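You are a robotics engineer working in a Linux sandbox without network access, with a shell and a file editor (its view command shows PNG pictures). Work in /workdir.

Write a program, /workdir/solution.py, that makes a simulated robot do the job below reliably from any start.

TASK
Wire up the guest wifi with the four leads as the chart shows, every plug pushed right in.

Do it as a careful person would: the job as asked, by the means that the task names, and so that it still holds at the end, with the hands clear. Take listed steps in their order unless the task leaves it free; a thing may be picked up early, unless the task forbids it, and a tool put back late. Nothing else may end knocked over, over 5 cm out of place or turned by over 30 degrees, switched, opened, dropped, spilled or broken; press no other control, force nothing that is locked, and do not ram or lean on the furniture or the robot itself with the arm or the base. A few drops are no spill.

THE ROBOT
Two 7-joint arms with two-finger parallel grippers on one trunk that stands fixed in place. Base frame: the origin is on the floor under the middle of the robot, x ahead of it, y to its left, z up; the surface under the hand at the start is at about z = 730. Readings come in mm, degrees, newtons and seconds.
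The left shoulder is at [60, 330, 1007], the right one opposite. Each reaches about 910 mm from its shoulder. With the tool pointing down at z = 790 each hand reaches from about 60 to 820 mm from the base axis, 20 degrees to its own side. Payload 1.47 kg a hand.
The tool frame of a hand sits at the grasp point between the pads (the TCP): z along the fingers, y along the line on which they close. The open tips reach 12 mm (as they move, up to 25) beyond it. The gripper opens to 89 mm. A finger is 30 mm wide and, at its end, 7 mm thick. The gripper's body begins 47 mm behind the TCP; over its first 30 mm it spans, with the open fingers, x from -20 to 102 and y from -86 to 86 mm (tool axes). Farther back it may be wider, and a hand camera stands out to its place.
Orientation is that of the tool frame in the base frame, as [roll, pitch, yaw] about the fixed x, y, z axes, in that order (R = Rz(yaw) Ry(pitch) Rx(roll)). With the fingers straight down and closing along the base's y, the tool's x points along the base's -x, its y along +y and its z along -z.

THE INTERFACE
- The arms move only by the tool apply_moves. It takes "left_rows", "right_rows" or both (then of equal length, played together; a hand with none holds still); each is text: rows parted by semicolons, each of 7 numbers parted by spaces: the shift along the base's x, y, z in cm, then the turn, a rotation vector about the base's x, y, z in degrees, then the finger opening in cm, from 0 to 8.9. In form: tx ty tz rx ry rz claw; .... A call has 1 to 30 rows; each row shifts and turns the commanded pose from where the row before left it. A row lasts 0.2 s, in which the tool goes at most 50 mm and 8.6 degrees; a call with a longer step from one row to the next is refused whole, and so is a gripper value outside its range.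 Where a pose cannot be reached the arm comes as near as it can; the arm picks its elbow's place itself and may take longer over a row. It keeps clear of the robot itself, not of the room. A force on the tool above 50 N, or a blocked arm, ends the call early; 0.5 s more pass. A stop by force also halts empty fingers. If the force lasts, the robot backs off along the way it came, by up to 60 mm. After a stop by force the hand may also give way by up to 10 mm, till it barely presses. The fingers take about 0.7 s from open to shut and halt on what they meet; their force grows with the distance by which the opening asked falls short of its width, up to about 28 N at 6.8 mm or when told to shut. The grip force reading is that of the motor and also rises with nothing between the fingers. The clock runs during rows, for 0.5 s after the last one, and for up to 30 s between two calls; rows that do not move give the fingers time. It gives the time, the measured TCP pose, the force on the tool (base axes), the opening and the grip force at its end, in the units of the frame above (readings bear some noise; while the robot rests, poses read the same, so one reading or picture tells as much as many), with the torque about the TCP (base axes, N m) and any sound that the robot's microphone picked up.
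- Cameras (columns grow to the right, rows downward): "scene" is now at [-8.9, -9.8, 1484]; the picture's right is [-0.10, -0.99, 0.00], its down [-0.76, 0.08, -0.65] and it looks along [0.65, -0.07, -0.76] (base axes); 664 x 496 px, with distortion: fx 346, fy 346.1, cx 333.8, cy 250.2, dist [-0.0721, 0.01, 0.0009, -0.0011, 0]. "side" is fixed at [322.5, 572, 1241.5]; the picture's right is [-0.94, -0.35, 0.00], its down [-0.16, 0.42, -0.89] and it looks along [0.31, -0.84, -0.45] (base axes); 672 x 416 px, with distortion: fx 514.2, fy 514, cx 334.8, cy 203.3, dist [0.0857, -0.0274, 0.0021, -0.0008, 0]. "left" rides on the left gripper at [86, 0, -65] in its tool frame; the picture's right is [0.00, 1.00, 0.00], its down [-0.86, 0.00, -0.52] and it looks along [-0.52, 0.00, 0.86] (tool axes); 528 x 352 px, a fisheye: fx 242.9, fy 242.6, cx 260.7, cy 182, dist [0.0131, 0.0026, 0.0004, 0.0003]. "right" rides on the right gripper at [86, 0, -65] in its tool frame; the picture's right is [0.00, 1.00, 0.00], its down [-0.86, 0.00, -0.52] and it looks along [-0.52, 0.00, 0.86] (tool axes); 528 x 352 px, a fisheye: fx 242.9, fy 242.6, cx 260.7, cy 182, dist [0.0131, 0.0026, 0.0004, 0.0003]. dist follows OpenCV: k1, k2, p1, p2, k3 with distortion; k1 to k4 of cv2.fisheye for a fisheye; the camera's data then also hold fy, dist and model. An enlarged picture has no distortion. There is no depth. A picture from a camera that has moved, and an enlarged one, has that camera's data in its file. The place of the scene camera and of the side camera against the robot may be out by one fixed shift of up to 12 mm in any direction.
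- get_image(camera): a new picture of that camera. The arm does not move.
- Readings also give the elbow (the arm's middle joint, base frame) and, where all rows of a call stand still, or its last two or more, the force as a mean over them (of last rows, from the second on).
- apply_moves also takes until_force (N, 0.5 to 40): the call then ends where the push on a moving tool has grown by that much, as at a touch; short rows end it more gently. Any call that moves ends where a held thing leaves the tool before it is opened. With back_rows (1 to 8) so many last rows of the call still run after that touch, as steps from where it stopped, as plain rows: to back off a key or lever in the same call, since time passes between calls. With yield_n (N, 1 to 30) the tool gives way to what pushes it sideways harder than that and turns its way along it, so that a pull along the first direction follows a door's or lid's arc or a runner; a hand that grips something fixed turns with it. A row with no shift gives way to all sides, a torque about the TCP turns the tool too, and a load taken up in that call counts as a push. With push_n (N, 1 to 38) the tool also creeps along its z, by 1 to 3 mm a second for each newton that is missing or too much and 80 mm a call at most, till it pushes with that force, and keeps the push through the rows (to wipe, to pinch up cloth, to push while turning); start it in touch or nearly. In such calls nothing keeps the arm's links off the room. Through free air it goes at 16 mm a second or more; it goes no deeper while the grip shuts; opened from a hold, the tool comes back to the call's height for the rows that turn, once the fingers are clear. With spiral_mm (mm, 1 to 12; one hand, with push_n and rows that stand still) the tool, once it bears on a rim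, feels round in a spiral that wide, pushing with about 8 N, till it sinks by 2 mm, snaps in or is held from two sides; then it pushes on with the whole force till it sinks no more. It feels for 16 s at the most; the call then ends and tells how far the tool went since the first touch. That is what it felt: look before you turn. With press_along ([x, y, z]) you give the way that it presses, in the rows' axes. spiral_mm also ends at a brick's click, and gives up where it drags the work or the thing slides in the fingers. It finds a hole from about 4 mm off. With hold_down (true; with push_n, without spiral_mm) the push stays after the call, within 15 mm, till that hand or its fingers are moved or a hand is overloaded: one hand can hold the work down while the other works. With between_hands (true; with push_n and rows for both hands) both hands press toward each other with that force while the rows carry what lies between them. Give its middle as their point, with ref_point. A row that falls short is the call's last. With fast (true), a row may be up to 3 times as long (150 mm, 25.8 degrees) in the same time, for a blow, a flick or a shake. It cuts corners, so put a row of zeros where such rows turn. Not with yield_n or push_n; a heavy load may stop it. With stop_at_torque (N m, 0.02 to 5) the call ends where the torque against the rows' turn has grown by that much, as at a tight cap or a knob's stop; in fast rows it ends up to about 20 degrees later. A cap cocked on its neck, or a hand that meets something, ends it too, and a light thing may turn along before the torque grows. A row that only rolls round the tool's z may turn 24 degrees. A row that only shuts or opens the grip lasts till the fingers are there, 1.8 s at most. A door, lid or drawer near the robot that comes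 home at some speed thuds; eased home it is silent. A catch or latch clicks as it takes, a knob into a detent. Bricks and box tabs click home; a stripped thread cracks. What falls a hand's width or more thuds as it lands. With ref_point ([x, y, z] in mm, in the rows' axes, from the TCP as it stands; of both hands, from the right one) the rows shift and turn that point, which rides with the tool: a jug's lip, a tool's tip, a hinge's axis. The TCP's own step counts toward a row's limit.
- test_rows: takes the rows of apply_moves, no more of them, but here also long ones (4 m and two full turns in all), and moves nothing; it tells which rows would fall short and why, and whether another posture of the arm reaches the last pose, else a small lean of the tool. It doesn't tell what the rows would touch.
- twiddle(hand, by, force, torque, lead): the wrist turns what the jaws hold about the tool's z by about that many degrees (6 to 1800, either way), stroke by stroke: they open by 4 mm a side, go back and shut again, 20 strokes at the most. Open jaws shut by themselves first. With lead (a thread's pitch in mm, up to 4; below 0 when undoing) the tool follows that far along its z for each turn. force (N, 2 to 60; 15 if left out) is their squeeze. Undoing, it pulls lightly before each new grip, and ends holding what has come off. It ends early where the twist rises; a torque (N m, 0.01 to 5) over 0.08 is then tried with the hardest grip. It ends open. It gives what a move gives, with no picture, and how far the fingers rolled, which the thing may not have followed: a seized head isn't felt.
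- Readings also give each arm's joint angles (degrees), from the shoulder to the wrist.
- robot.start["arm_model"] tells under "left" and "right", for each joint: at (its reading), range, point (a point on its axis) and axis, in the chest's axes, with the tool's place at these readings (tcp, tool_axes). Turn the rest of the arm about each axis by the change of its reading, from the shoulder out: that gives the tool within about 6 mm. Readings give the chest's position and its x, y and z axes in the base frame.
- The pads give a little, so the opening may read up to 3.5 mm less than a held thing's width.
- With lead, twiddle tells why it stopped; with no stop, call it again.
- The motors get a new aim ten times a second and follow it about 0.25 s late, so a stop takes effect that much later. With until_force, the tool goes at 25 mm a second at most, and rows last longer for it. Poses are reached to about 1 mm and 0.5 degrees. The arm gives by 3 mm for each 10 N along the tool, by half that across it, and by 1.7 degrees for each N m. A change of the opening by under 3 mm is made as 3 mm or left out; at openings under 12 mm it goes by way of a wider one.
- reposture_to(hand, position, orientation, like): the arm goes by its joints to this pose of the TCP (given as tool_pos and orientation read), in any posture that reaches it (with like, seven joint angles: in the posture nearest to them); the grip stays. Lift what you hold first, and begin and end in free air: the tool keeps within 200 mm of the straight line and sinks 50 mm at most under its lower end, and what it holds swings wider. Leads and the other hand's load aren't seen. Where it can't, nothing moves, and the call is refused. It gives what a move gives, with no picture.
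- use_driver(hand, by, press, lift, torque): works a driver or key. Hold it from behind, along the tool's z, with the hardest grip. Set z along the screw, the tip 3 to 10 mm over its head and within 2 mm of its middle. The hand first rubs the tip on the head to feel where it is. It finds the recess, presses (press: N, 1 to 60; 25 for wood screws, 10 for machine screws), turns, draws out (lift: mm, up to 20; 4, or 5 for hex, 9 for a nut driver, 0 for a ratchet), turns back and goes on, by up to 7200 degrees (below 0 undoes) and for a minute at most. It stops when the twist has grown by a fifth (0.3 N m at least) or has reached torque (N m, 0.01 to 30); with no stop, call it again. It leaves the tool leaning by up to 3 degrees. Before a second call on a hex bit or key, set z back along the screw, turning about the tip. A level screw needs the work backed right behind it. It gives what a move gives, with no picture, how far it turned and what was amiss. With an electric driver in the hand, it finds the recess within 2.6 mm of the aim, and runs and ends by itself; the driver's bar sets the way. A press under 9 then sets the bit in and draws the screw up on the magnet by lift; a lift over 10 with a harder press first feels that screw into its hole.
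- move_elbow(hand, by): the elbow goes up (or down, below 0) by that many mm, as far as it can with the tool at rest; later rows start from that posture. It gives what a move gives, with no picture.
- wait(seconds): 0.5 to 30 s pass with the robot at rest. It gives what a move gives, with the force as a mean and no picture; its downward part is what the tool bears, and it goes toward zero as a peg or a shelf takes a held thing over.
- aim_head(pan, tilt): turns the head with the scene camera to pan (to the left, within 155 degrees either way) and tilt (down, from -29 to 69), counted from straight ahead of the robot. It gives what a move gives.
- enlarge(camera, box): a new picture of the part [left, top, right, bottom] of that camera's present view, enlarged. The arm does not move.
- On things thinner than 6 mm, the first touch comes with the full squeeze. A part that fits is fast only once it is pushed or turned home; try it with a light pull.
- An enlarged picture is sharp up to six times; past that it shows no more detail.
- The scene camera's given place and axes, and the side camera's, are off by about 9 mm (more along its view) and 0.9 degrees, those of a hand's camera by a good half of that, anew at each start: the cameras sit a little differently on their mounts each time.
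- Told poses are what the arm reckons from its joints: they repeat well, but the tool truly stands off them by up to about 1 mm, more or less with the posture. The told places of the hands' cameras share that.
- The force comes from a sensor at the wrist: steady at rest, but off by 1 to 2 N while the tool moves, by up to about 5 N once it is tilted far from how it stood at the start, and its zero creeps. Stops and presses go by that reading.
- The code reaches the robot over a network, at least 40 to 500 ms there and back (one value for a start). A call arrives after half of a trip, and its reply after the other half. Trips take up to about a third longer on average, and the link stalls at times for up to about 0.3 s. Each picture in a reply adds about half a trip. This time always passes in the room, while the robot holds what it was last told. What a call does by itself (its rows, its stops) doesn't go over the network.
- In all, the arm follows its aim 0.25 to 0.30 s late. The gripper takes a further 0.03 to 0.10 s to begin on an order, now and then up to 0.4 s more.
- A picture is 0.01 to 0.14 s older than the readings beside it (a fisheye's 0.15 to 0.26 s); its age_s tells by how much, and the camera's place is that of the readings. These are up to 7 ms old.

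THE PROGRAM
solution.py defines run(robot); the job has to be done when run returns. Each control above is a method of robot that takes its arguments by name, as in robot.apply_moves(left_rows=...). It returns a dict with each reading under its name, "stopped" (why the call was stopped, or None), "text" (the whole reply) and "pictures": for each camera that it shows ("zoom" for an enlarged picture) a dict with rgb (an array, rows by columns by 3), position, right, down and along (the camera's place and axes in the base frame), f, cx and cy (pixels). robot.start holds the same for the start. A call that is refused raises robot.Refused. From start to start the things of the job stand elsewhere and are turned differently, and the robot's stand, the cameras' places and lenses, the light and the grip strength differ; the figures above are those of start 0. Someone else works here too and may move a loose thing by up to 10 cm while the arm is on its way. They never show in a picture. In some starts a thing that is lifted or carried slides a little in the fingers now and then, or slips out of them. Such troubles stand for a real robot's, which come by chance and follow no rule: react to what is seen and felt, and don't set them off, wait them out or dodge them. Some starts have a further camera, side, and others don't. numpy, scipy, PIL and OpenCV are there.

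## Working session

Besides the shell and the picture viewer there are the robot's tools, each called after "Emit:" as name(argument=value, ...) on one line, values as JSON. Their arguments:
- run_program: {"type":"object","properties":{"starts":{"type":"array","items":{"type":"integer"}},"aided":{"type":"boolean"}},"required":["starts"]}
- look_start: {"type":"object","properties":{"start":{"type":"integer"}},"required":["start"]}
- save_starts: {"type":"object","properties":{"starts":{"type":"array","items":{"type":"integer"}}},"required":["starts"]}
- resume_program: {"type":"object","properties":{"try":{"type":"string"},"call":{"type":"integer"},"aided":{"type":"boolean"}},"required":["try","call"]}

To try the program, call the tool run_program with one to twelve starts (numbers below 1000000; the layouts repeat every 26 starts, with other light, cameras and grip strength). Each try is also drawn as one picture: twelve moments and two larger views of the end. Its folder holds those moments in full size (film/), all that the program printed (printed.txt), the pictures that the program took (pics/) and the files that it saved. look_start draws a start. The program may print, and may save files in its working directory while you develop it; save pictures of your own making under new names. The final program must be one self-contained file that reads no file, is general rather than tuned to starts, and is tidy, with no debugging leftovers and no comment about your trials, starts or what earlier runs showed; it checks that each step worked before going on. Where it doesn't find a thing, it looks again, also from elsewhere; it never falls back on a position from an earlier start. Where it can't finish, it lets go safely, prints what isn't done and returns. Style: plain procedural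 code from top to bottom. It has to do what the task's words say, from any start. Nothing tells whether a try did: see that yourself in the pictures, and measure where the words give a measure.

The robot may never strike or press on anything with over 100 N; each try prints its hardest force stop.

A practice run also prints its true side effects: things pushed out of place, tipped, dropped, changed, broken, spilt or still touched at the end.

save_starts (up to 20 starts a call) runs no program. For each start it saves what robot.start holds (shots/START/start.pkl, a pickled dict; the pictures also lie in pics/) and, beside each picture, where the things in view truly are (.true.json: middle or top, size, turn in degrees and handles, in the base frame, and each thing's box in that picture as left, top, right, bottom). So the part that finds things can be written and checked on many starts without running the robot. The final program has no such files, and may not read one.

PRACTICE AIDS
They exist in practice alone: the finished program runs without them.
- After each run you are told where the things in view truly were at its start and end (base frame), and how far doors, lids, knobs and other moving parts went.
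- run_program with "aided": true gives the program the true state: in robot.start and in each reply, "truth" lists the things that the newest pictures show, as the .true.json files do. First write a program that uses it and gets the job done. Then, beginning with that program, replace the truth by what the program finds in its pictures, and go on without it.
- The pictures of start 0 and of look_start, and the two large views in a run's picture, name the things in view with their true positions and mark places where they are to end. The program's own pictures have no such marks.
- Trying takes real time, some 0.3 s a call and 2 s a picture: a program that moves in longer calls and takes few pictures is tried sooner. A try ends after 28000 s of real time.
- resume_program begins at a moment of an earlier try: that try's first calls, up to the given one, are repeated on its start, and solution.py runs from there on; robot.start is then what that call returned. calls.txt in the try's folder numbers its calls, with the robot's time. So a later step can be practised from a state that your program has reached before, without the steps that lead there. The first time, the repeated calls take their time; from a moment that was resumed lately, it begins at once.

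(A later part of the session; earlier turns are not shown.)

```bash
cd /workdir && cat src/b_board.py src/m_survey.py src/z_dev.py mont.py geo.py
```

```text
# ---------------------------------------------------------------- the board with its sockets

def board_pattern():
    """Points on the boxes (depth, along the row, height over the sockets) and their brightness."""
    points = []
    for left, right, front, top in BOXES:
        for along in np.arange(right + 5, left - 2, 8.0):
            points += [(0, along, height, front) for height in (-26, -16, 32)]
            points += [(depth, along, BOX_TOP - SOCKET_Z, top) for depth in (6, 38, 72)]
            points += [(-7, along, -32, 0.6)]
            if all(abs(along - socket[2]) > 14 for socket in SOCKETS):
                points += [(0, along, 0, front)]
    for _, _, along in SOCKETS:
        points += [(0, along + a, b, 0.55) for a in (-9, 9) for b in (-6, 0, 6)] + [(0, along, 0, 0.1)] * 3
    points = np.array(points, float)
    return points[:, :3], points[:, 3]


def match_board(pic, guess, spans, steps):
    """Search round a guess (x, y, z, heading) for the pose at which the boxes' pattern fits best."""
    points, shade = board_pattern()
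    grey = np.sqrt(pic["rgb"].astype(np.float32).mean(2))
    pixel = np.linalg.norm(np.asarray(guess[:3]) - pic["position"]) / pic["f"]
    best, spans, steps = np.array(guess, float), np.array(spans, float), np.array(steps, float)
    for _ in range(3):
        soft = blur(grey, max(0.7, 0.4 * steps[1] / pixel))
        offsets = [np.arange(-span, span + 0.01, step) for span, step in zip(spans, steps)]
        places = best[:3] + np.stack(np.meshgrid(*offsets[:3]), -1).reshape(-1, 3)
        trials = []
        for heading in best[3] + offsets[3]:
            pixels = project(pic, places[:, None] + points @ frame(heading).T)
            seen = in_picture(pic, pixels)
            count = seen.sum(1, keepdims=True) + 1e-9
            a, b = sample(soft, pixels) * seen, np.sqrt(shade) * seen
            a, b = [(v - v.sum(1, keepdims=True) / count) * seen for v in (a, b)]
            scores = (a * b).sum(1) / np.sqrt((a * a).sum(1) * (b * b).sum(1) + 1e-9) * (count[:, 0] > 90)
            trials.append((scores.max(), *places[scores.argmax()], heading))
        score, *best = max(trials)
        best, spans, steps = np.array(best), steps * (spans > 0), steps / 2.5
    return best, score


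def edge_strength(image, sigma):
    soft = blur(image, sigma)
    return np.sqrt(np.hypot(*np.gradient(soft)))


def socket_outline(kind, scale):
    grid = plane_grid(np.zeros(2), np.array([1.0, 0]), np.array([0, 1.0]), 14, 12, scale)
    u, v = np.abs(np.moveaxis(grid, -1, 0))
    _, width, height = TIPS[kind]
    plate = np.maximum(u - 11, v - 9)
    hole = np.hypot(u, v) - width / 2 if kind == "round" else np.maximum(u - width / 2, v - height / 2)
    return (np.exp(-(plate / 0.7) ** 2) + np.exp(-((hole - 0.7) / 0.8) ** 2)).astype(np.float32)


def peak(scores):
    """Highest score and its (column, row), to a fraction of a pixel."""
    _, top, _, (x, y) = cv2.minMaxLoc(scores[1:-1, 1:-1])
    lines = scores[y + 1, x:x + 3], scores[y:y + 3, x + 1]
    fine = [np.clip((a - c) / (2 * min(a - 2 * b + c, -1e-6)), -1, 1) for a, b, c in lines]
    return top, np.array([x + 1, y + 1]) + fine


def see_sockets(pic, board, reach):
    """Pixels of the empty sockets that a picture shows within reach of where the board's pose puts them."""
    scale, right, found = 4, heading_axis(board[3] - 90), {}
    grey = np.log(pic["rgb"].astype(np.float32).mean(2) + 20)
    for index, (_, kind, _) in enumerate(SOCKETS):
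        middle = socket_place(index, board)
        if not in_picture(pic, project(pic, plane_grid(middle, right, -UP, 13, 11, 0.2))).all():
            continue
        patch = sample(grey, project(pic, plane_grid(middle, right, -UP, 14 + reach, 12 + reach, scale)))
        scores = cv2.matchTemplate(edge_strength(patch, 1.5), socket_outline(kind, scale), cv2.TM_CCOEFF_NORMED)
        score, spot = peak(scores)
        u, v = spot / scale - reach
        if score > (0.35 if pic["camera"] == "scene" else 0.55):
            found[index] = project(pic, middle + u * right - v * UP)
    return found


def adjust(sightings):
    """Fit the board's pose and the cameras' mounting errors to all sockets seen."""
    cameras = list(world.mount)
    leeway = np.array([[4.0] * 3 + [0.6] * 3] * 2 + [[7.0] * 3 + [0.7] * 3])

    def misfit(x):
        board, mounts, sags = x[:4], x[4:22].reshape(3, 6), x[22:].reshape(-1, 3)
        terms = [(mounts / leeway).ravel(), sags.ravel() / 0.45, [(board[2] - SOCKET_Z) / 0.4]]
        for (pic, found), sag in zip(sightings, sags):
            places = np.array([socket_place(index, board) for index in found]) + sag
            off = project(pic, places, mounts[cameras.index(pic["camera"])]) - np.array(list(found.values()))
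            terms.append(off.ravel() / 0.5)
        return np.concatenate(terms)

    start = np.r_[world.board, np.ravel([world.mount[camera] for camera in cameras]), np.zeros(3 * len(sightings))]
    result = least_squares(misfit, start, loss="soft_l1", f_scale=2.0)
    world.board = result.x[:4]
    world.mount = dict(zip(cameras, result.x[4:22].reshape(3, 6)))
    return result


def viewing_pose(target, heading, tilt, distance, slope):
    """Tool pose that puts the hand camera at that distance from a target, looking down on it by slope."""
    axes = tool_axes(heading, tilt)
    eye = target - distance * frame(heading, -slope)[:, 0]
    return eye - axes @ [86.0, 0.0, -65.0], axes


def row_points(along, half):
    """Corners of a stretch of the boxes' fronts."""
    left = heading_axis(world.board[3] + 90)
    return plane_grid(world.board[:3] + along * left, left, UP, half, 40, 0.025)


def find_board():
    pic = look("scene", plane_grid(np.array([700.0, -40, TABLE + 30]), heading_axis(90), heading_axis(0), 420, 210, 1 / 70))
    world.board, score = match_board(pic, [720, -40, SOCKET_Z, 0], [140, 200, 0, 24], [10, 10, 1, 3])
    print("scene", np.round(world.board, 1), round(score, 2))
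    pic = look("scene", row_points(0, 280))
    world.board, score = match_board(pic, world.board, [8, 8, 0, 2], [4, 4, 1, 1])
    sightings = [(pic, see_sockets(pic, world.board, 6))]
    for hand, side in SIDE.items():
        views = ((130, 0, 60, 190, 42), (170, 25, 50, 150, 48), (30, -30, 45, 150, 52), (110, 0, 35, 140, 58))
        for number, (along, swing, tilt, distance, slope) in enumerate(views):
            target = world.board[:3] + side * along * heading_axis(world.board[3] + 90)
            ok = move(hand, [viewing_pose(target, world.board[3] + side * swing, tilt, distance, slope)], rest=2)
            pic = look(hand, row_points(side * along, 120 if number == 0 else 80))
            pose = world.board
            if number == 0:
                pose, score = match_board(pic, pose, [36, 36, 12, 3], [6, 6, 6, 3])
            found = see_sockets(pic, pose, 10)
            if found:
                sightings.append((pic, found))
                adjust(sightings)
            print(hand, ok, np.round(pose, 1), round(score, 2), list(found), world.now[hand + "_joint angles"])
        park(hand)
    sightings = [(pic, see_sockets(pic, world.board, 3)) for pic, _ in sightings]
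    res = adjust([sighting for sighting in sightings if sighting[1]])
    print("board", np.round(world.board, 2), "cost", round(res.cost, 1), len(res.fun), {k: np.round(v, 1).tolist() for k, v in world.mount.items()})


def run(robot):
    begin(robot)
    print(world.now["text"])
    find_board()
    L = heading_axis(90); A = heading_axis(0)
    look("scene", plane_grid(world.board[:3] + [190, 0, 110], L, UP, 250, 125, 1 / 125))
    for y in (150, -230):
        look("scene", plane_grid(np.array([530.0, y, TABLE]), L, A, 220, 220, 1 / 110))
    print(world.now["t"])

import pickle as _pk, time as _tm
_LOG = []
_call = call
def call(name, **a):
    r = _call(name, **a)
    for k, p in r.get("pictures", {}).items():
        import sys
        f = sys._getframe(1); tags = []
        while f and f.f_code.co_name != "run": tags.append(f.f_code.co_name); f = f.f_back
        q = dict(p, camera=a.get("camera"), tags=tags, truth=r.get("truth"), t=world.now["t"], tool={h: tool_pose(h) for h in SIDE},
                 opening={h: world.now[h + "_opening"] for h in SIDE}, mount={c: v.copy() for c, v in world.mount.items()}, board=getattr(world, "board", None), note=getattr(world, "note", None))
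        q["rgb"] = cv2.imencode(".png", p["rgb"])[1]
        _LOG.append(q)
    return r
_run = run
def run(robot):
    try:
        _run(robot)
    finally:
        _pk.dump(_LOG, open("log.pkl", "wb"))
import sys,cv2,numpy as np
def mont(files,out,cols=3,w=None):
    ims=[cv2.imread(f) if isinstance(f,str) else f for f in files]
    if w is None: w=max(i.shape[1] for i in ims)
    ims=[cv2.resize(i,(w,int(i.shape[0]*w/i.shape[1])),interpolation=cv2.INTER_CUBIC if w>i.shape[1] else cv2.INTER_AREA) for i in ims]
    h=max(i.shape[0] for i in ims)
    rows=(len(ims)+cols-1)//cols
    M=np.zeros((rows*h,cols*w,3),np.uint8)
    for k,i in enumerate(ims):
        M[k//cols*h:k//cols*h+i.shape[0],k%cols*w:k%cols*w+w]=i
    cv2.imwrite(out,M)
if __name__=='__main__':
    mont(sys.argv[4:],sys.argv[1],int(sys.argv[2]),int(sys.argv[3]) or None)
import numpy as np, cv2, pickle
def proj(pic,P):
    P=np.asarray(P,float); d=P-pic['position']
    x,y,z=d@pic['right'],d@pic['down'],d@pic['along']
    m=pic.get('model'); k=pic.get('dist')
    if m=='fisheye':
        r=np.hypot(x,y)+1e-9; t=np.arctan2(r,z); td=t*(1+k[0]*t**2+k[1]*t**4+k[2]*t**6+k[3]*t**8)
        a,b=x/r*td,y/r*td
    else:
        a,b=x/z,y/z
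        if m=='radial':
            r2=a*a+b*b; g=1+k[0]*r2+k[1]*r2**2+k[4]*r2**3
            a,b=a*g+2*k[2]*a*b+k[3]*(r2+2*a*a),b*g+k[2]*(r2+2*b*b)+2*k[3]*a*b
    return np.stack([pic['cx']+pic['f']*a,pic['cy']+pic.get('fy',pic['f'])*b],-1)
def rect(pic,o,ex,ey,w,h,s):
    u,v=np.meshgrid(np.arange(int(w*s))/s,np.arange(int(h*s))/s)
    P=np.asarray(o,float)+u[...,None]*np.asarray(ex,float)+v[...,None]*np.asarray(ey,float)
    q=proj(pic,P).astype(np.float32)
    return cv2.remap(pic['rgb'],q[...,0],q[...,1],cv2.INTER_LINEAR)
from scipy.spatial.transform import Rotation as Rot
def fixed(p,c):
    t,R=p['tool'][p['cam']]; q=dict(p); c=np.asarray(c,float); D=R@Rot.from_rotvec(c[3:],degrees=True).as_matrix()@R.T
    q['position']=p['position']+R@c[:3]
    for k in('right','down','along'): q[k]=D@p[k]
    return q
def grid(im,s,x0,dx,y0,dy,step=10,lab=2):
    im=np.ascontiguousarray(im[...,::-1]); h,w=im.shape[:2]; o=im.copy()
    for k in range(0,int(w/s)+1,step):
        cv2.line(o,(int(k*s),0),(int(k*s),h),(0,0,255),1)
        if k//step%lab==0: cv2.putText(im,str(int(x0+dx*k)),(int(k*s)+1,12),0,.4,(0,255,255))
    for k in range(0,int(h/s)+1,step):
        cv2.line(o,(0,int(k*s)),(w,int(k*s)),(0,0,255),1)
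        if k//step%lab==0: cv2.putText(im,str(int(y0+dy*k)),(0,int(k*s)+4),0,.4,(0,255,255))
    return cv2.addWeighted(im,.75,o,.25,0)
```

Emit:
run_program(starts=[0,2,3,4,5,6,7,8,9,10,11,12], aided=true)

```text
start 0: the program ran to its end; ended at 39 s after 27 calls; force stops 0; side effects: none; picture: runs/011_start0/film.png
truly, at the start (base frame, mm): blue lead middle [458.0, -95.0, 733.0]; blue network plug middle [423.0, 53.0, 737.0], turned 20.0 degrees; blue network plug middle [460.0, -247.0, 737.0], turned 176.0 degrees; black lead middle [568.0, -149.0, 733.0]; black round plug middle [547.0, -4.0, 737.0], turned 3.0 degrees; black round plug middle [582.0, -295.0, 737.0], turned -179.0 degrees; white lead middle [649.0, -83.0, 735.0]; white usb plug middle [608.0, 58.0, 737.0], turned 14.0 degrees; white small usb plug middle [675.0, -225.0, 737.0], turned -176.0 degrees; yellow lead middle [631.0, -108.0, 733.0]; yellow network plug middle [657.0, 121.0, 737.0], turned 9.0 degrees; yellow network plug middle [588.0, -336.0, 737.0], turned 172.0 degrees; short pale slat middle [640.0, 261.0, 740.0], turned -1.0 degrees; short red slat middle [650.0, 307.0, 740.0], turned 0.0 degrees; short pale slat middle [645.0, 353.0, 740.0], turned 1.0 degrees
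truly, at the end (base frame, mm): blue lead middle [458.0, -95.0, 733.0]; blue network plug middle [423.0, 53.0, 737.0], turned 20.0 degrees; blue network plug middle [460.0, -247.0, 737.0], turned 176.0 degrees; black lead middle [568.0, -149.0, 733.0]; black round plug middle [547.0, -4.0, 737.0], turned 3.0 degrees; black round plug middle [582.0, -295.0, 737.0], turned -179.0 degrees; white lead middle [649.0, -83.0, 735.0]; white usb plug middle [608.0, 58.0, 737.0], turned 14.0 degrees; white small usb plug middle [675.0, -225.0, 737.0], turned -176.0 degrees; yellow lead middle [631.0, -108.0, 733.0]; yellow network plug middle [657.0, 121.0, 737.0], turned 9.0 degrees; yellow network plug middle [588.0, -336.0, 737.0], turned 172.0 degrees; short red slat middle [528.0, 470.0, 740.0], turned -90.0 degrees; short pale slat middle [645.0, 353.0, 740.0], turned 1.0 degrees; pot stand frame middle [650.0, 490.0, 740.0], turned -90.0 degrees; short red slat middle [650.0, 307.0, 740.0], turned 0.0 degrees
t: 8.2
left_tool_pos: [429.9, 399.8, 960.1]
left_orientation: [-179.9, -10.0, -0.1]
left_ft_force: [-0.3, -0.3, 0.2]
left_moment: [0.05, -0.05, 0.0]
left_opening: 88.7
left_gripper_force: 0.1
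left_joint angles: [-12.1, -24.9, 0.3, 145.0, 2.8, 50.1, -13.5]
left_elbow: [-13.9, 313.8, 1295.0]
right_tool_pos: [430.4, -459.9, 960.4]
right_orientation: [179.9, -10.0, -0.1]
right_ft_force: [0.1, 0.1, 0.2]
right_moment: [-0.01, 0.03, 0.0]
right_opening: 88.7
right_gripper_force: 0.1
right_joint angles: [15.7, -25.7, -33.9, 141.5, -14.4, 51.3, -8.5]
right_elbow: [-17.1, -381.9, 1290.1]
chest position: [0.0, 0.1, 1007.1]
chest axes: [[1.0, 0.0, 0.0], [0.0, 1.0, 0.0], [0.0, 0.0, 1.0]]
head pan, tilt: [-3.0, 48.0]
scene [708.8 -90.4 775.5   0.8] 0.98
left True [ 7.191e+02 -9.330e+01  7.693e+02 -4.000e-01] 0.99 [0, 1, 2, 3, 4] [-82.6, -68.0, 118.1, 130.9, 5.1, -23.8, 69.9]
left True [ 7.163e+02 -9.320e+01  7.755e+02  2.000e-01] 0.99 [0, 1, 2] [-89.9, -66.7, 120.3, 108.1, 9.6, 16.0, 75.4]
left True [ 7.157e+02 -9.190e+01  7.755e+02  2.000e-01] 0.99 [2, 3, 4, 5] [-130.8, -43.9, 152.6, 114.7, -33.1, -25.8, 43.3]
left True [ 7.154e+02 -9.240e+01  7.755e+02  2.000e-01] 0.99 [1, 2, 3, 4] [-115.4, -39.3, 144.7, 115.3, -15.8, 3.5, 56.9]
right True [ 7.107e+02 -9.430e+01  7.747e+02 -3.000e-01] 0.98 [5, 6, 7, 8, 9] [4.3, 41.8, 17.5, 140.6, 22.7, -64.9, -12.0]
right True [ 7.147e+02 -9.310e+01  7.754e+02 -1.000e-01] 0.98 [6, 7, 8, 9] [18.1, 46.5, 17.4, 113.7, 73.0, -52.2, -31.7]
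right True [ 7.141e+02 -9.360e+01  7.754e+02 -3.000e-01] 0.98 [4, 5, 6, 7] [-19.5, 37.3, 30.9, 133.6, -6.5, -27.2, -23.9]
right True [ 7.139e+02 -9.350e+01  7.754e+02 -3.000e-01] 0.98 [5, 6, 7, 8] [31.3, 27.7, -7.1, 130.2, 49.4, -14.9, -25.9]
board [ 7.1386e+02 -9.3290e+01  7.7533e+02 -2.5000e-01] cost 10.2 132 {'left': [-0.6, 1.5, -5.9, 0.1, -0.1, 0.3], 'right': [-1.7, -4.2, 1.7, -0.1, -0.1, 0.1], 'scene': [-2.3, -1.5, 7.4, 0.2, 0.3, 0.6]}
38.3

start 2: the program ran to its end; ended at 46 s after 27 calls; force stops 0; side effects: none; picture: runs/011_start2/film.png
truly, at the start (base frame, mm): blue lead middle [584.0, 61.0, 733.0]; blue network plug middle [574.0, 214.0, 737.0], turned 3.0 degrees; blue network plug middle [592.0, -93.0, 737.0], turned -177.0 degrees; black lead middle [531.0, -91.0, 733.0]; black round plug middle [549.0, 55.0, 737.0], turned -7.0 degrees; black round plug middle [511.0, -236.0, 737.0], turned 173.0 degrees; white lead middle [613.0, -128.0, 733.0]; white usb plug middle [614.0, 19.0, 737.0], turned -1.0 degrees; white small usb plug middle [609.0, -273.0, 737.0], turned 179.0 degrees; yellow lead middle [656.0, -45.0, 733.0]; yellow network plug middle [644.0, 189.0, 737.0], turned 2.0 degrees; yellow network plug middle [664.0, -278.0, 737.0], turned -178.0 degrees
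truly, at the end (base frame, mm): blue lead middle [584.0, 61.0, 733.0]; blue network plug middle [574.0, 214.0, 737.0], turned 3.0 degrees; blue network plug middle [592.0, -93.0, 737.0], turned -177.0 degrees; black lead middle [531.0, -91.0, 733.0]; black round plug middle [549.0, 55.0, 737.0], turned -7.0 degrees; black round plug middle [511.0, -236.0, 737.0], turned 173.0 degrees; white lead middle [613.0, -128.0, 733.0]; white usb plug middle [614.0, 19.0, 737.0], turned -1.0 degrees; white small usb plug middle [609.0, -273.0, 737.0], turned 179.0 degrees; yellow lead middle [656.0, -45.0, 733.0]; yellow network plug middle [644.0, 189.0, 737.0], turned 2.0 degrees; yellow network plug middle [664.0, -278.0, 737.0], turned -178.0 degrees; short red slat middle [528.0, 520.0, 740.0], turned -90.0 degrees; short pale slat middle [645.0, 403.0, 740.0], turned 1.0 degrees; short red slat middle [650.0, 357.0, 740.0], turned 0.0 degrees; short pale slat middle [640.0, 311.0, 740.0], turned -1.0 degrees
t: 8.3
left_tool_pos: [430.3, 400.1, 960.1]
left_orientation: [180.0, -10.1, 0.1]
left_ft_force: [0.2, -0.2, -0.3]
left_moment: [0.03, 0.02, 0.01]
left_opening: 88.8
left_gripper_force: 0.1
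left_joint angles: [-11.4, -24.8, -0.3, 144.9, 2.4, 50.1, -13.0]
left_elbow: [-14.0, 315.0, 1294.9]
right_tool_pos: [430.1, -460.0, 960.1]
right_orientation: [179.9, -10.1, 0.1]
right_ft_force: [-0.2, 0.4, 0.0]
right_moment: [-0.04, -0.02, -0.01]
right_opening: 88.8
right_gripper_force: 0.1
right_joint angles: [13.2, -25.2, -31.8, 141.8, -13.0, 50.9, -9.9]
right_elbow: [-16.1, -376.1, 1291.1]
chest position: [0.0, 0.1, 1007.0]
chest axes: [[1.0, 0.0, 0.0], [0.0, 1.0, 0.0], [0.0, 0.0, 1.0]]
head pan, tilt: [-2.9, 48.0]
scene [711.2 -24.4 775.5  -1.1] 0.95
left True [ 7.147e+02 -3.960e+01  7.736e+02 -2.000e-01] 0.99 [0, 1, 2, 3, 4] [-96.5, -58.4, 127.7, 137.3, 12.5, -38.4, 50.2]
left True [716.7 -39.1 775.5  -0. ] 0.99 [0, 1, 2] [-89.2, -67.5, 119.6, 116.0, 25.9, 8.6, 59.3]
left True [ 7.150e+02 -4.180e+01  7.755e+02 -1.000e-01] 0.99 [2, 3, 4, 5] [-139.6, -40.3, 157.6, 120.7, -32.3, -29.3, 34.1]
left True [714.8 -42.4 775.4   0. ] 0.99 [1, 2, 3, 4] [-117.4, -36.2, 143.5, 122.6, -9.6, -2.3, 46.9]
right True [ 7.186e+02 -4.870e+01  7.716e+02 -4.000e-01] 0.99 [5, 6, 7, 8, 9] [5.7, 45.4, 26.5, 135.1, 33.6, -66.6, -19.7]
right True [ 7.146e+02 -4.270e+01  7.754e+02 -1.000e-01] 0.99 [6, 7, 8, 9] [15.3, 53.0, 28.4, 104.2, 76.3, -60.5, -39.6]
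right True [ 7.142e+02 -4.360e+01  7.754e+02 -2.000e-01] 0.99 [4, 5, 6, 7] [-14.1, 40.0, 37.1, 130.4, 14.4, -28.8, -38.3]
right True [ 7.141e+02 -4.450e+01  7.754e+02 -3.000e-01] 0.99 [5, 6, 7, 8] [33.0, 33.6, -0.3, 111.6, 103.9, -18.6, -76.6]
board [ 7.1418e+02 -4.4440e+01  7.7539e+02 -2.2000e-01] cost 11.8 134 {'left': [3.9, -1.0, -0.9, 0.1, -0.0, 0.4], 'right': [-3.4, 0.6, -4.6, -0.1, 0.0, -0.4], 'scene': [3.6, -0.0, -17.4, 0.1, 1.0, -0.6]}
44.5

start 3: the program ran to its end; ended at 43 s after 27 calls; force stops 0; side effects: none; picture: runs/011_start3/film.png
truly, at the start (base frame, mm): blue lead middle [518.0, 39.0, 733.0]; blue network plug middle [557.0, 187.0, 737.0], turned -15.0 degrees; blue network plug middle [475.0, -108.0, 737.0], turned 164.0 degrees; black lead middle [510.0, -62.0, 735.0]; black round plug middle [480.0, 81.0, 737.0], turned 16.0 degrees; black round plug middle [517.0, -208.0, 737.0], turned -180.0 degrees; white lead middle [575.0, -84.0, 733.0]; white usb plug middle [573.0, 62.0, 737.0], turned 0.0 degrees; white small usb plug middle [573.0, -229.0, 737.0], turned 180.0 degrees; yellow lead middle [610.0, -70.0, 733.0]; yellow network plug middle [622.0, 164.0, 737.0], turned -3.0 degrees; yellow network plug middle [594.0, -303.0, 737.0], turned 177.0 degrees; short pale slat middle [590.0, 311.0, 740.0], turned -1.0 degrees; short red slat middle [600.0, 357.0, 740.0], turned 0.0 degrees; short pale slat middle [595.0, 403.0, 740.0], turned 1.0 degrees
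truly, at the end (base frame, mm): blue lead middle [518.0, 39.0, 733.0]; blue network plug middle [557.0, 187.0, 737.0], turned -15.0 degrees; blue network plug middle [475.0, -108.0, 737.0], turned 164.0 degrees; black lead middle [510.0, -62.0, 735.0]; black round plug middle [480.0, 81.0, 737.0], turned 16.0 degrees; black round plug middle [517.0, -208.0, 737.0], turned -180.0 degrees; white lead middle [575.0, -84.0, 733.0]; white usb plug middle [573.0, 62.0, 737.0], turned 0.0 degrees; white small usb plug middle [573.0, -229.0, 737.0], turned 180.0 degrees; yellow lead middle [610.0, -70.0, 733.0]; yellow network plug middle [622.0, 164.0, 737.0], turned -3.0 degrees; yellow network plug middle [594.0, -303.0, 737.0], turned 177.0 degrees; short red slat middle [478.0, 520.0, 740.0], turned -90.0 degrees; short pale slat middle [595.0, 403.0, 740.0], turned 1.0 degrees; short red slat middle [600.0, 357.0, 740.0], turned 0.0 degrees; short pale slat middle [590.0, 311.0, 740.0], turned -1.0 degrees
t: 8.5
left_tool_pos: [430.0, 400.0, 960.0]
left_orientation: [179.9, -9.8, -0.1]
left_ft_force: [-0.1, 0.0, -0.2]
left_moment: [0.0, -0.02, 0.0]
left_opening: 88.9
left_gripper_force: 0.0
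left_joint angles: [-11.6, -24.7, -0.1, 144.7, 2.6, 50.4, -13.3]
left_elbow: [-13.1, 315.1, 1295.0]
right_tool_pos: [429.9, -459.9, 960.2]
right_orientation: [-179.8, -9.8, 0.0]
right_ft_force: [0.2, 0.2, 0.3]
right_moment: [-0.02, 0.04, -0.01]
right_opening: 88.9
right_gripper_force: 0.0
right_joint angles: [13.0, -24.9, -31.7, 141.4, -12.4, 51.3, -10.2]
right_elbow: [-15.0, -376.0, 1291.9]
chest position: [0.0, -0.0, 1006.9]
chest axes: [[1.0, 0.0, 0.0], [0.0, 1.0, 0.0], [0.0, 0.0, 1.0]]
head pan, tilt: [-2.9, 48.1]
scene [640.4 -44.4 775.5   0.8] 0.98
left True [ 6.656e+02 -4.220e+01  7.693e+02 -1.000e-01] 0.99 [0, 1, 2, 3, 4] [-74.6, -62.2, 122.5, 146.9, 19.3, -31.5, 59.6]
left True [ 6.608e+02 -4.190e+01  7.755e+02  4.000e-01] 0.99 [0, 1, 2] [-78.6, -65.7, 117.6, 125.5, 24.3, 8.7, 65.1]
left True [ 6.638e+02 -4.210e+01  7.755e+02  2.000e-01] 0.99 [2, 3, 4, 5] [-123.2, -39.1, 144.4, 131.4, -28.1, -35.8, 37.8]
left True [ 6.642e+02 -4.210e+01  7.755e+02  3.000e-01] 0.99 [1, 2, 3, 4] [-104.0, -34.0, 134.6, 132.6, -7.6, -5.9, 49.6]
right True [ 6.639e+02 -3.910e+01  7.808e+02 -1.000e-01] 0.99 [5, 6, 7, 8, 9] [-1.2, 48.9, 36.3, 142.2, 34.1, -77.7, -22.3]
right True [ 6.640e+02 -4.220e+01  7.755e+02  2.000e-01] 0.99 [6, 7, 8, 9] [6.5, 55.0, 41.0, 115.1, 69.7, -72.4, -34.1]
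right True [ 6.639e+02 -4.270e+01  7.755e+02  2.000e-01] 0.99 [4, 5, 6, 7] [-20.9, 39.7, 45.9, 139.8, 18.6, -36.0, -43.5]
right True [ 6.639e+02 -4.310e+01  7.755e+02  1.000e-01] 0.99 [5, 6, 7, 8] [5.9, 31.9, 33.3, 127.6, 75.9, -35.0, -53.4]
board [ 6.6392e+02 -4.3070e+01  7.7545e+02  1.6000e-01] cost 10.1 132 {'left': [1.8, -1.8, -4.8, 0.0, -0.4, 0.1], 'right': [3.1, 1.2, 4.3, -0.3, 0.0, -0.1], 'scene': [-4.3, -4.6, 22.2, 0.8, 0.1, 0.6]}
41.1

start 4: the program ran to its end; ended at 42 s after 27 calls; force stops 0; side effects: none; picture: runs/011_start4/film.png
truly, at the start (base frame, mm): blue lead middle [518.0, 99.0, 733.0]; blue network plug middle [551.0, 249.0, 737.0], turned -13.0 degrees; blue network plug middle [482.0, -50.0, 737.0], turned 167.0 degrees; black lead middle [558.0, -21.0, 733.0]; black round plug middle [589.0, 123.0, 737.0], turned -13.0 degrees; black round plug middle [524.0, -163.0, 737.0], turned 167.0 degrees; white lead middle [593.0, -123.0, 733.0]; white usb plug middle [577.0, 21.0, 739.0], turned 11.0 degrees; white small usb plug middle [587.0, -268.0, 737.0], turned 174.0 degrees; yellow lead middle [622.0, 19.0, 733.0]; yellow network plug middle [596.0, 251.0, 737.0], turned 6.0 degrees; yellow network plug middle [643.0, -214.0, 737.0], turned -174.0 degrees
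truly, at the end (base frame, mm): blue lead middle [518.0, 99.0, 733.0]; blue network plug middle [551.0, 249.0, 737.0], turned -13.0 degrees; blue network plug middle [482.0, -50.0, 737.0], turned 167.0 degrees; black lead middle [558.0, -21.0, 733.0]; black round plug middle [589.0, 123.0, 737.0], turned -13.0 degrees; black round plug middle [524.0, -163.0, 737.0], turned 167.0 degrees; white lead middle [593.0, -123.0, 733.0]; white usb plug middle [577.0, 21.0, 739.0], turned 11.0 degrees; white small usb plug middle [587.0, -268.0, 737.0], turned 174.0 degrees; yellow lead middle [622.0, 19.0, 733.0]; yellow network plug middle [596.0, 251.0, 737.0], turned 6.0 degrees; yellow network plug middle [643.0, -214.0, 737.0], turned -174.0 degrees; short red slat middle [528.0, 520.0, 740.0], turned -90.0 degrees; short pale slat middle [645.0, 403.0, 740.0], turned 1.0 degrees; short red slat middle [650.0, 357.0, 740.0], turned 0.0 degrees; short pale slat middle [640.0, 311.0, 740.0], turned -1.0 degrees
t: 8.0
left_tool_pos: [429.9, 400.0, 960.2]
left_orientation: [-179.9, -10.2, -0.2]
left_ft_force: [-0.4, 0.1, 0.6]
left_moment: [-0.01, -0.05, 0.0]
left_opening: 88.8
left_gripper_force: 0.1
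left_joint angles: [-11.7, -25.0, 0.0, 145.2, 2.6, 49.9, -13.5]
left_elbow: [-14.8, 314.1, 1294.9]
right_tool_pos: [430.5, -459.7, 960.1]
right_orientation: [-179.9, -9.8, 0.1]
right_ft_force: [0.1, 0.2, -0.4]
right_moment: [-0.03, 0.0, 0.0]
right_opening: 88.8
right_gripper_force: 0.0
right_joint angles: [13.4, -24.8, -32.0, 141.4, -12.7, 51.2, -10.0]
right_elbow: [-13.9, -375.9, 1292.2]
chest position: [0.2, -0.0, 1007.0]
chest axes: [[1.0, 0.0, 0.0], [0.0, 1.0, 0.0], [0.0, 0.0, 1.0]]
head pan, tilt: [-3.1, 48.0]
scene [ 7.272e+02 -3.040e+01  7.755e+02  1.000e-01] 0.96
left True [ 7.254e+02 -3.420e+01  7.748e+02 -4.000e-01] 0.99 [0, 1, 2, 3, 4] [-92.5, -64.2, 121.4, 134.5, 5.3, -33.7, 62.4]
left True [721.8 -34.5 775.5  -0. ] 0.99 [0, 1, 2, 3] [-92.4, -63.7, 120.9, 116.7, 12.2, 6.7, 69.1]
left True [ 7.157e+02 -4.070e+01  7.755e+02 -1.000e-01] 0.99 [2, 3, 4, 5] [-135.5, -41.9, 151.1, 119.3, -39.0, -30.9, 43.2]
left True [ 7.149e+02 -4.220e+01  7.755e+02 -1.000e-01] 0.99 [1, 2, 3, 4] [-119.1, -35.8, 143.6, 122.2, -20.4, -2.4, 56.2]
right True [ 7.111e+02 -4.880e+01  7.868e+02  1.000e-01] 0.98 [5, 6, 7, 8, 9] [5.6, 45.7, 26.6, 135.0, 33.4, -67.1, -19.8]
right True [ 7.145e+02 -4.260e+01  7.756e+02 -2.000e-01] 0.98 [6, 7, 8, 9] [15.4, 53.7, 28.6, 103.8, 76.1, -61.6, -39.5]
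right True [ 7.149e+02 -4.310e+01  7.755e+02 -1.000e-01] 0.98 [4, 5, 6, 7] [-14.2, 40.2, 37.1, 130.6, 13.9, -29.3, -38.1]
right True [ 7.148e+02 -4.460e+01  7.756e+02 -2.000e-01] 0.98 [5, 6, 7, 8] [32.4, 33.3, 0.6, 113.7, 96.7, -19.0, -69.3]
board [ 7.1501e+02 -4.4720e+01  7.7557e+02 -2.4000e-01] cost 24.1 134 {'left': [9.1, 7.6, -4.9, -0.1, -0.0, 0.3], 'right': [-1.0, 1.0, 11.2, -0.4, -0.6, -0.4], 'scene': [4.9, 1.2, 13.2, -0.3, 0.5, 0.2]}
41.1

start 5: the program ran to its end; ended at 43 s after 27 calls; force stops 0; side effects: none; picture: runs/011_start5/film.png
truly, at the start (base frame, mm): blue lead middle [483.0, -11.0, 733.0]; blue network plug middle [474.0, 142.0, 737.0], turned 3.0 degrees; blue network plug middle [489.0, -164.0, 737.0], turned -177.0 degrees; black lead middle [557.0, -134.0, 733.0]; black round plug middle [577.0, 11.0, 737.0], turned -3.0 degrees; black round plug middle [520.0, -275.0, 737.0], turned 166.0 degrees; white lead middle [549.0, -248.0, 735.0]; white usb plug middle [522.0, -105.0, 737.0], turned 16.0 degrees; white small usb plug middle [541.0, -391.0, 737.0], turned 170.0 degrees; yellow lead middle [608.0, -122.0, 733.0]; yellow network plug middle [584.0, 110.0, 737.0], turned 9.0 degrees; yellow network plug middle [626.0, -355.0, 737.0], turned -175.0 degrees; short pale slat middle [590.0, 211.0, 740.0], turned -1.0 degrees; short red slat middle [600.0, 257.0, 740.0], turned 0.0 degrees
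truly, at the end (base frame, mm): blue lead middle [483.0, -11.0, 733.0]; blue network plug middle [474.0, 142.0, 737.0], turned 3.0 degrees; blue network plug middle [489.0, -164.0, 737.0], turned -177.0 degrees; black lead middle [557.0, -134.0, 733.0]; black round plug middle [577.0, 11.0, 737.0], turned -3.0 degrees; black round plug middle [520.0, -275.0, 737.0], turned 166.0 degrees; white lead middle [549.0, -248.0, 735.0]; white usb plug middle [522.0, -105.0, 737.0], turned 16.0 degrees; white small usb plug middle [541.0, -391.0, 737.0], turned 170.0 degrees; yellow lead middle [608.0, -122.0, 733.0]; yellow network plug middle [584.0, 110.0, 737.0], turned 9.0 degrees; yellow network plug middle [626.0, -355.0, 737.0], turned -175.0 degrees; short red slat middle [478.0, 420.0, 740.0], turned -90.0 degrees; pot stand frame middle [600.0, 440.0, 740.0], turned -90.0 degrees; short pale slat middle [595.0, 303.0, 740.0], turned 1.0 degrees; short red slat middle [600.0, 257.0, 740.0], turned 0.0 degrees
t: 8.3
left_tool_pos: [430.1, 400.1, 960.0]
left_orientation: [-179.8, -10.0, 0.0]
left_ft_force: [0.3, 0.0, -0.1]
left_moment: [-0.01, 0.04, 0.0]
left_opening: 88.8
left_gripper_force: 0.1
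left_joint angles: [-11.3, -24.8, -0.2, 145.0, 2.2, 50.1, -12.8]
left_elbow: [-14.0, 315.0, 1294.9]
right_tool_pos: [429.9, -460.2, 959.7]
right_orientation: [-179.9, -9.9, -0.2]
right_ft_force: [-0.3, -0.1, 0.4]
right_moment: [0.01, -0.04, 0.01]
right_opening: 88.8
right_gripper_force: 0.1
right_joint angles: [13.1, -24.9, -31.8, 141.5, -12.7, 51.1, -9.9]
right_elbow: [-15.1, -375.9, 1291.9]
chest position: [0.1, -0.0, 1007.0]
chest axes: [[1.0, 0.0, 0.0], [0.0, 1.0, 0.0], [0.0, 0.0, 1.0]]
head pan, tilt: [-3.1, 47.9]
scene [ 6.844e+02 -1.328e+02  7.755e+02 -1.000e-01] 0.99
left True [ 6.639e+02 -1.480e+02  7.753e+02 -6.000e-01] 0.99 [0, 1, 2, 3, 4] [-75.2, -70.3, 116.1, 129.1, 3.6, -16.7, 76.0]
left True [ 6.666e+02 -1.474e+02  7.755e+02  1.000e-01] 0.99 [0, 1, 2, 3] [-81.6, -67.2, 119.3, 107.1, 8.5, 23.2, 81.4]
left True [ 6.663e+02 -1.445e+02  7.755e+02  1.000e-01] 0.99 [2, 3, 4, 5] [-114.3, -44.7, 144.5, 118.7, -25.7, -25.3, 46.8]
left True [ 664.5 -144.4  775.5   -0. ] 0.99 [1, 2, 3, 4] [-101.4, -40.4, 138.9, 117.2, -10.2, 6.5, 60.1]
right True [ 6.687e+02 -1.462e+02  7.726e+02 -4.000e-01] 0.98 [5, 6, 7, 8, 9] [17.6, 38.3, -4.1, 153.2, 12.0, -70.8, 5.6]
right True [ 664.5 -144.4  775.5   -0. ] 0.98 [6, 7, 8, 9] [32.3, 37.2, -2.2, 134.7, 61.2, -44.8, -8.1]
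right True [ 664.8 -144.3  775.5    0. ] 0.98 [4, 5, 6, 7] [-9.8, 30.0, 7.1, 142.1, -35.8, -36.6, 2.7]
right True [ 6.644e+02 -1.441e+02  7.754e+02 -1.000e-01] 0.98 [5, 6, 7, 8] [24.8, 19.8, -9.4, 146.7, 18.7, -20.8, -2.2]
board [ 6.6441e+02 -1.4412e+02  7.7540e+02 -7.0000e-02] cost 5.7 134 {'left': [-4.3, 0.9, 1.0, 0.2, -0.3, -0.0], 'right': [-2.2, 2.1, -3.2, 0.2, 0.1, -0.1], 'scene': [-0.5, 3.5, -7.2, -0.6, 0.7, 0.1]}
41.0

start 6: the program ran to its end; ended at 46 s after 27 calls; force stops 0; side effects: none; picture: runs/011_start6/film.png
truly, at the start (base frame, mm): blue lead middle [491.0, 165.0, 733.0]; blue network plug middle [515.0, 316.0, 737.0], turned -8.0 degrees; blue network plug middle [467.0, 13.0, 737.0], turned 171.0 degrees; black lead middle [536.0, 63.0, 733.0]; black round plug middle [526.0, 209.0, 737.0], turned 1.0 degrees; black round plug middle [555.0, -83.0, 737.0], turned -170.0 degrees; white lead middle [608.0, 39.0, 733.0]; white usb plug middle [586.0, 184.0, 737.0], turned 9.0 degrees; white small usb plug middle [627.0, -105.0, 737.0], turned -172.0 degrees; yellow lead middle [617.0, 58.0, 733.0]; yellow network plug middle [579.0, 288.0, 737.0], turned 10.0 degrees; yellow network plug middle [649.0, -173.0, 737.0], turned -171.0 degrees; short pale slat middle [640.0, 411.0, 740.0], turned -1.0 degrees
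truly, at the end (base frame, mm): blue lead middle [491.0, 165.0, 733.0]; blue network plug middle [515.0, 316.0, 737.0], turned -8.0 degrees; blue network plug middle [467.0, 13.0, 737.0], turned 171.0 degrees; black lead middle [536.0, 63.0, 733.0]; black round plug middle [526.0, 209.0, 737.0], turned 1.0 degrees; black round plug middle [555.0, -83.0, 737.0], turned -170.0 degrees; white lead middle [608.0, 39.0, 733.0]; white usb plug middle [586.0, 184.0, 737.0], turned 9.0 degrees; white small usb plug middle [627.0, -105.0, 737.0], turned -172.0 degrees; yellow lead middle [617.0, 58.0, 733.0]; yellow network plug middle [579.0, 288.0, 737.0], turned 10.0 degrees; yellow network plug middle [649.0, -173.0, 737.0], turned -171.0 degrees; short pale slat middle [640.0, 411.0, 740.0], turned -1.0 degrees; short red slat middle [650.0, 457.0, 740.0], turned 0.0 degrees; short pale slat middle [645.0, 503.0, 740.0], turned 1.0 degrees; short red slat middle [528.0, 620.0, 740.0], turned -90.0 degrees
t: 8.5
left_tool_pos: [430.1, 399.6, 960.0]
left_orientation: [-179.9, -9.9, 0.0]
left_ft_force: [-0.3, -0.1, 0.2]
left_moment: [-0.01, -0.03, -0.01]
left_opening: 88.8
left_gripper_force: 0.0
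left_joint angles: [-11.8, -24.8, 0.2, 144.9, 2.6, 50.2, -13.1]
left_elbow: [-14.1, 315.2, 1294.8]
right_tool_pos: [429.8, -459.6, 960.2]
right_orientation: [-180.0, -9.8, -0.1]
right_ft_force: [0.2, -0.1, 1.2]
right_moment: [0.0, 0.07, 0.01]
right_opening: 88.8
right_gripper_force: 0.0
right_joint angles: [12.7, -24.8, -31.3, 141.5, -12.5, 51.2, -10.0]
right_elbow: [-14.2, -374.9, 1292.1]
chest position: [0.1, -0.1, 1007.0]
chest axes: [[1.0, 0.0, 0.0], [0.0, 1.0, 0.0], [0.0, 0.0, 1.0]]
head pan, tilt: [-3.1, 48.1]
scene [718.8  66.4 775.5  -0.8] 0.98
left True [ 7.126e+02  6.000e+01  7.796e+02 -6.000e-01] 0.99 [0, 1, 2, 3, 4] [-6.1, 47.7, 33.4, 136.4, 28.0, -68.3, -25.2]
left True [ 7.133e+02  5.890e+01  7.755e+02 -1.000e-01] 0.99 [0, 1, 2, 3] [8.1, 54.3, 34.8, 107.2, 71.1, -64.4, -39.8]
left True [ 7.133e+02  5.790e+01  7.755e+02 -2.000e-01] 0.99 [2, 3, 4, 5] [-21.2, 42.0, 42.9, 131.3, 16.8, -29.1, -45.6]
left True [713.8  57.5 775.5  -0. ] 0.99 [1, 2, 3, 4] [18.1, 32.8, 15.0, 117.3, 85.4, -24.0, -64.0]
right True [7.170e+02 5.830e+01 7.738e+02 1.000e-01] 0.99 [5, 6, 7, 8, 9] [-12.5, 38.5, 47.9, 127.3, -134.7, 56.9, 137.1]
right True [7.142e+02 5.790e+01 7.755e+02 2.000e-01] 0.99 [6, 7, 8, 9] [-3.7, 49.2, 48.3, 108.3, -105.7, 68.5, 128.5]
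right True [7.139e+02 5.740e+01 7.754e+02 1.000e-01] 0.99 [4, 5, 6, 7] [-19.3, 49.6, 47.0, 108.0, -129.5, 18.5, 96.8]
right True [7.140e+02 5.680e+01 7.755e+02 1.000e-01] 0.99 [5, 6, 7, 8] [-13.6, 41.7, 47.3, 112.5, -96.3, 38.1, 99.8]
board [7.1408e+02 5.6860e+01 7.7543e+02 9.0000e-02] cost 6.8 134 {'left': [1.5, -0.8, 3.7, -0.6, 0.3, -0.2], 'right': [-1.4, -0.2, -3.6, -0.5, 0.5, 0.4], 'scene': [3.2, 0.5, -4.3, -0.0, 0.3, -0.7]}
44.3

start 7: the program ran to its end; ended at 39 s after 27 calls; force stops 0; side effects: none; picture: runs/011_start7/film.png
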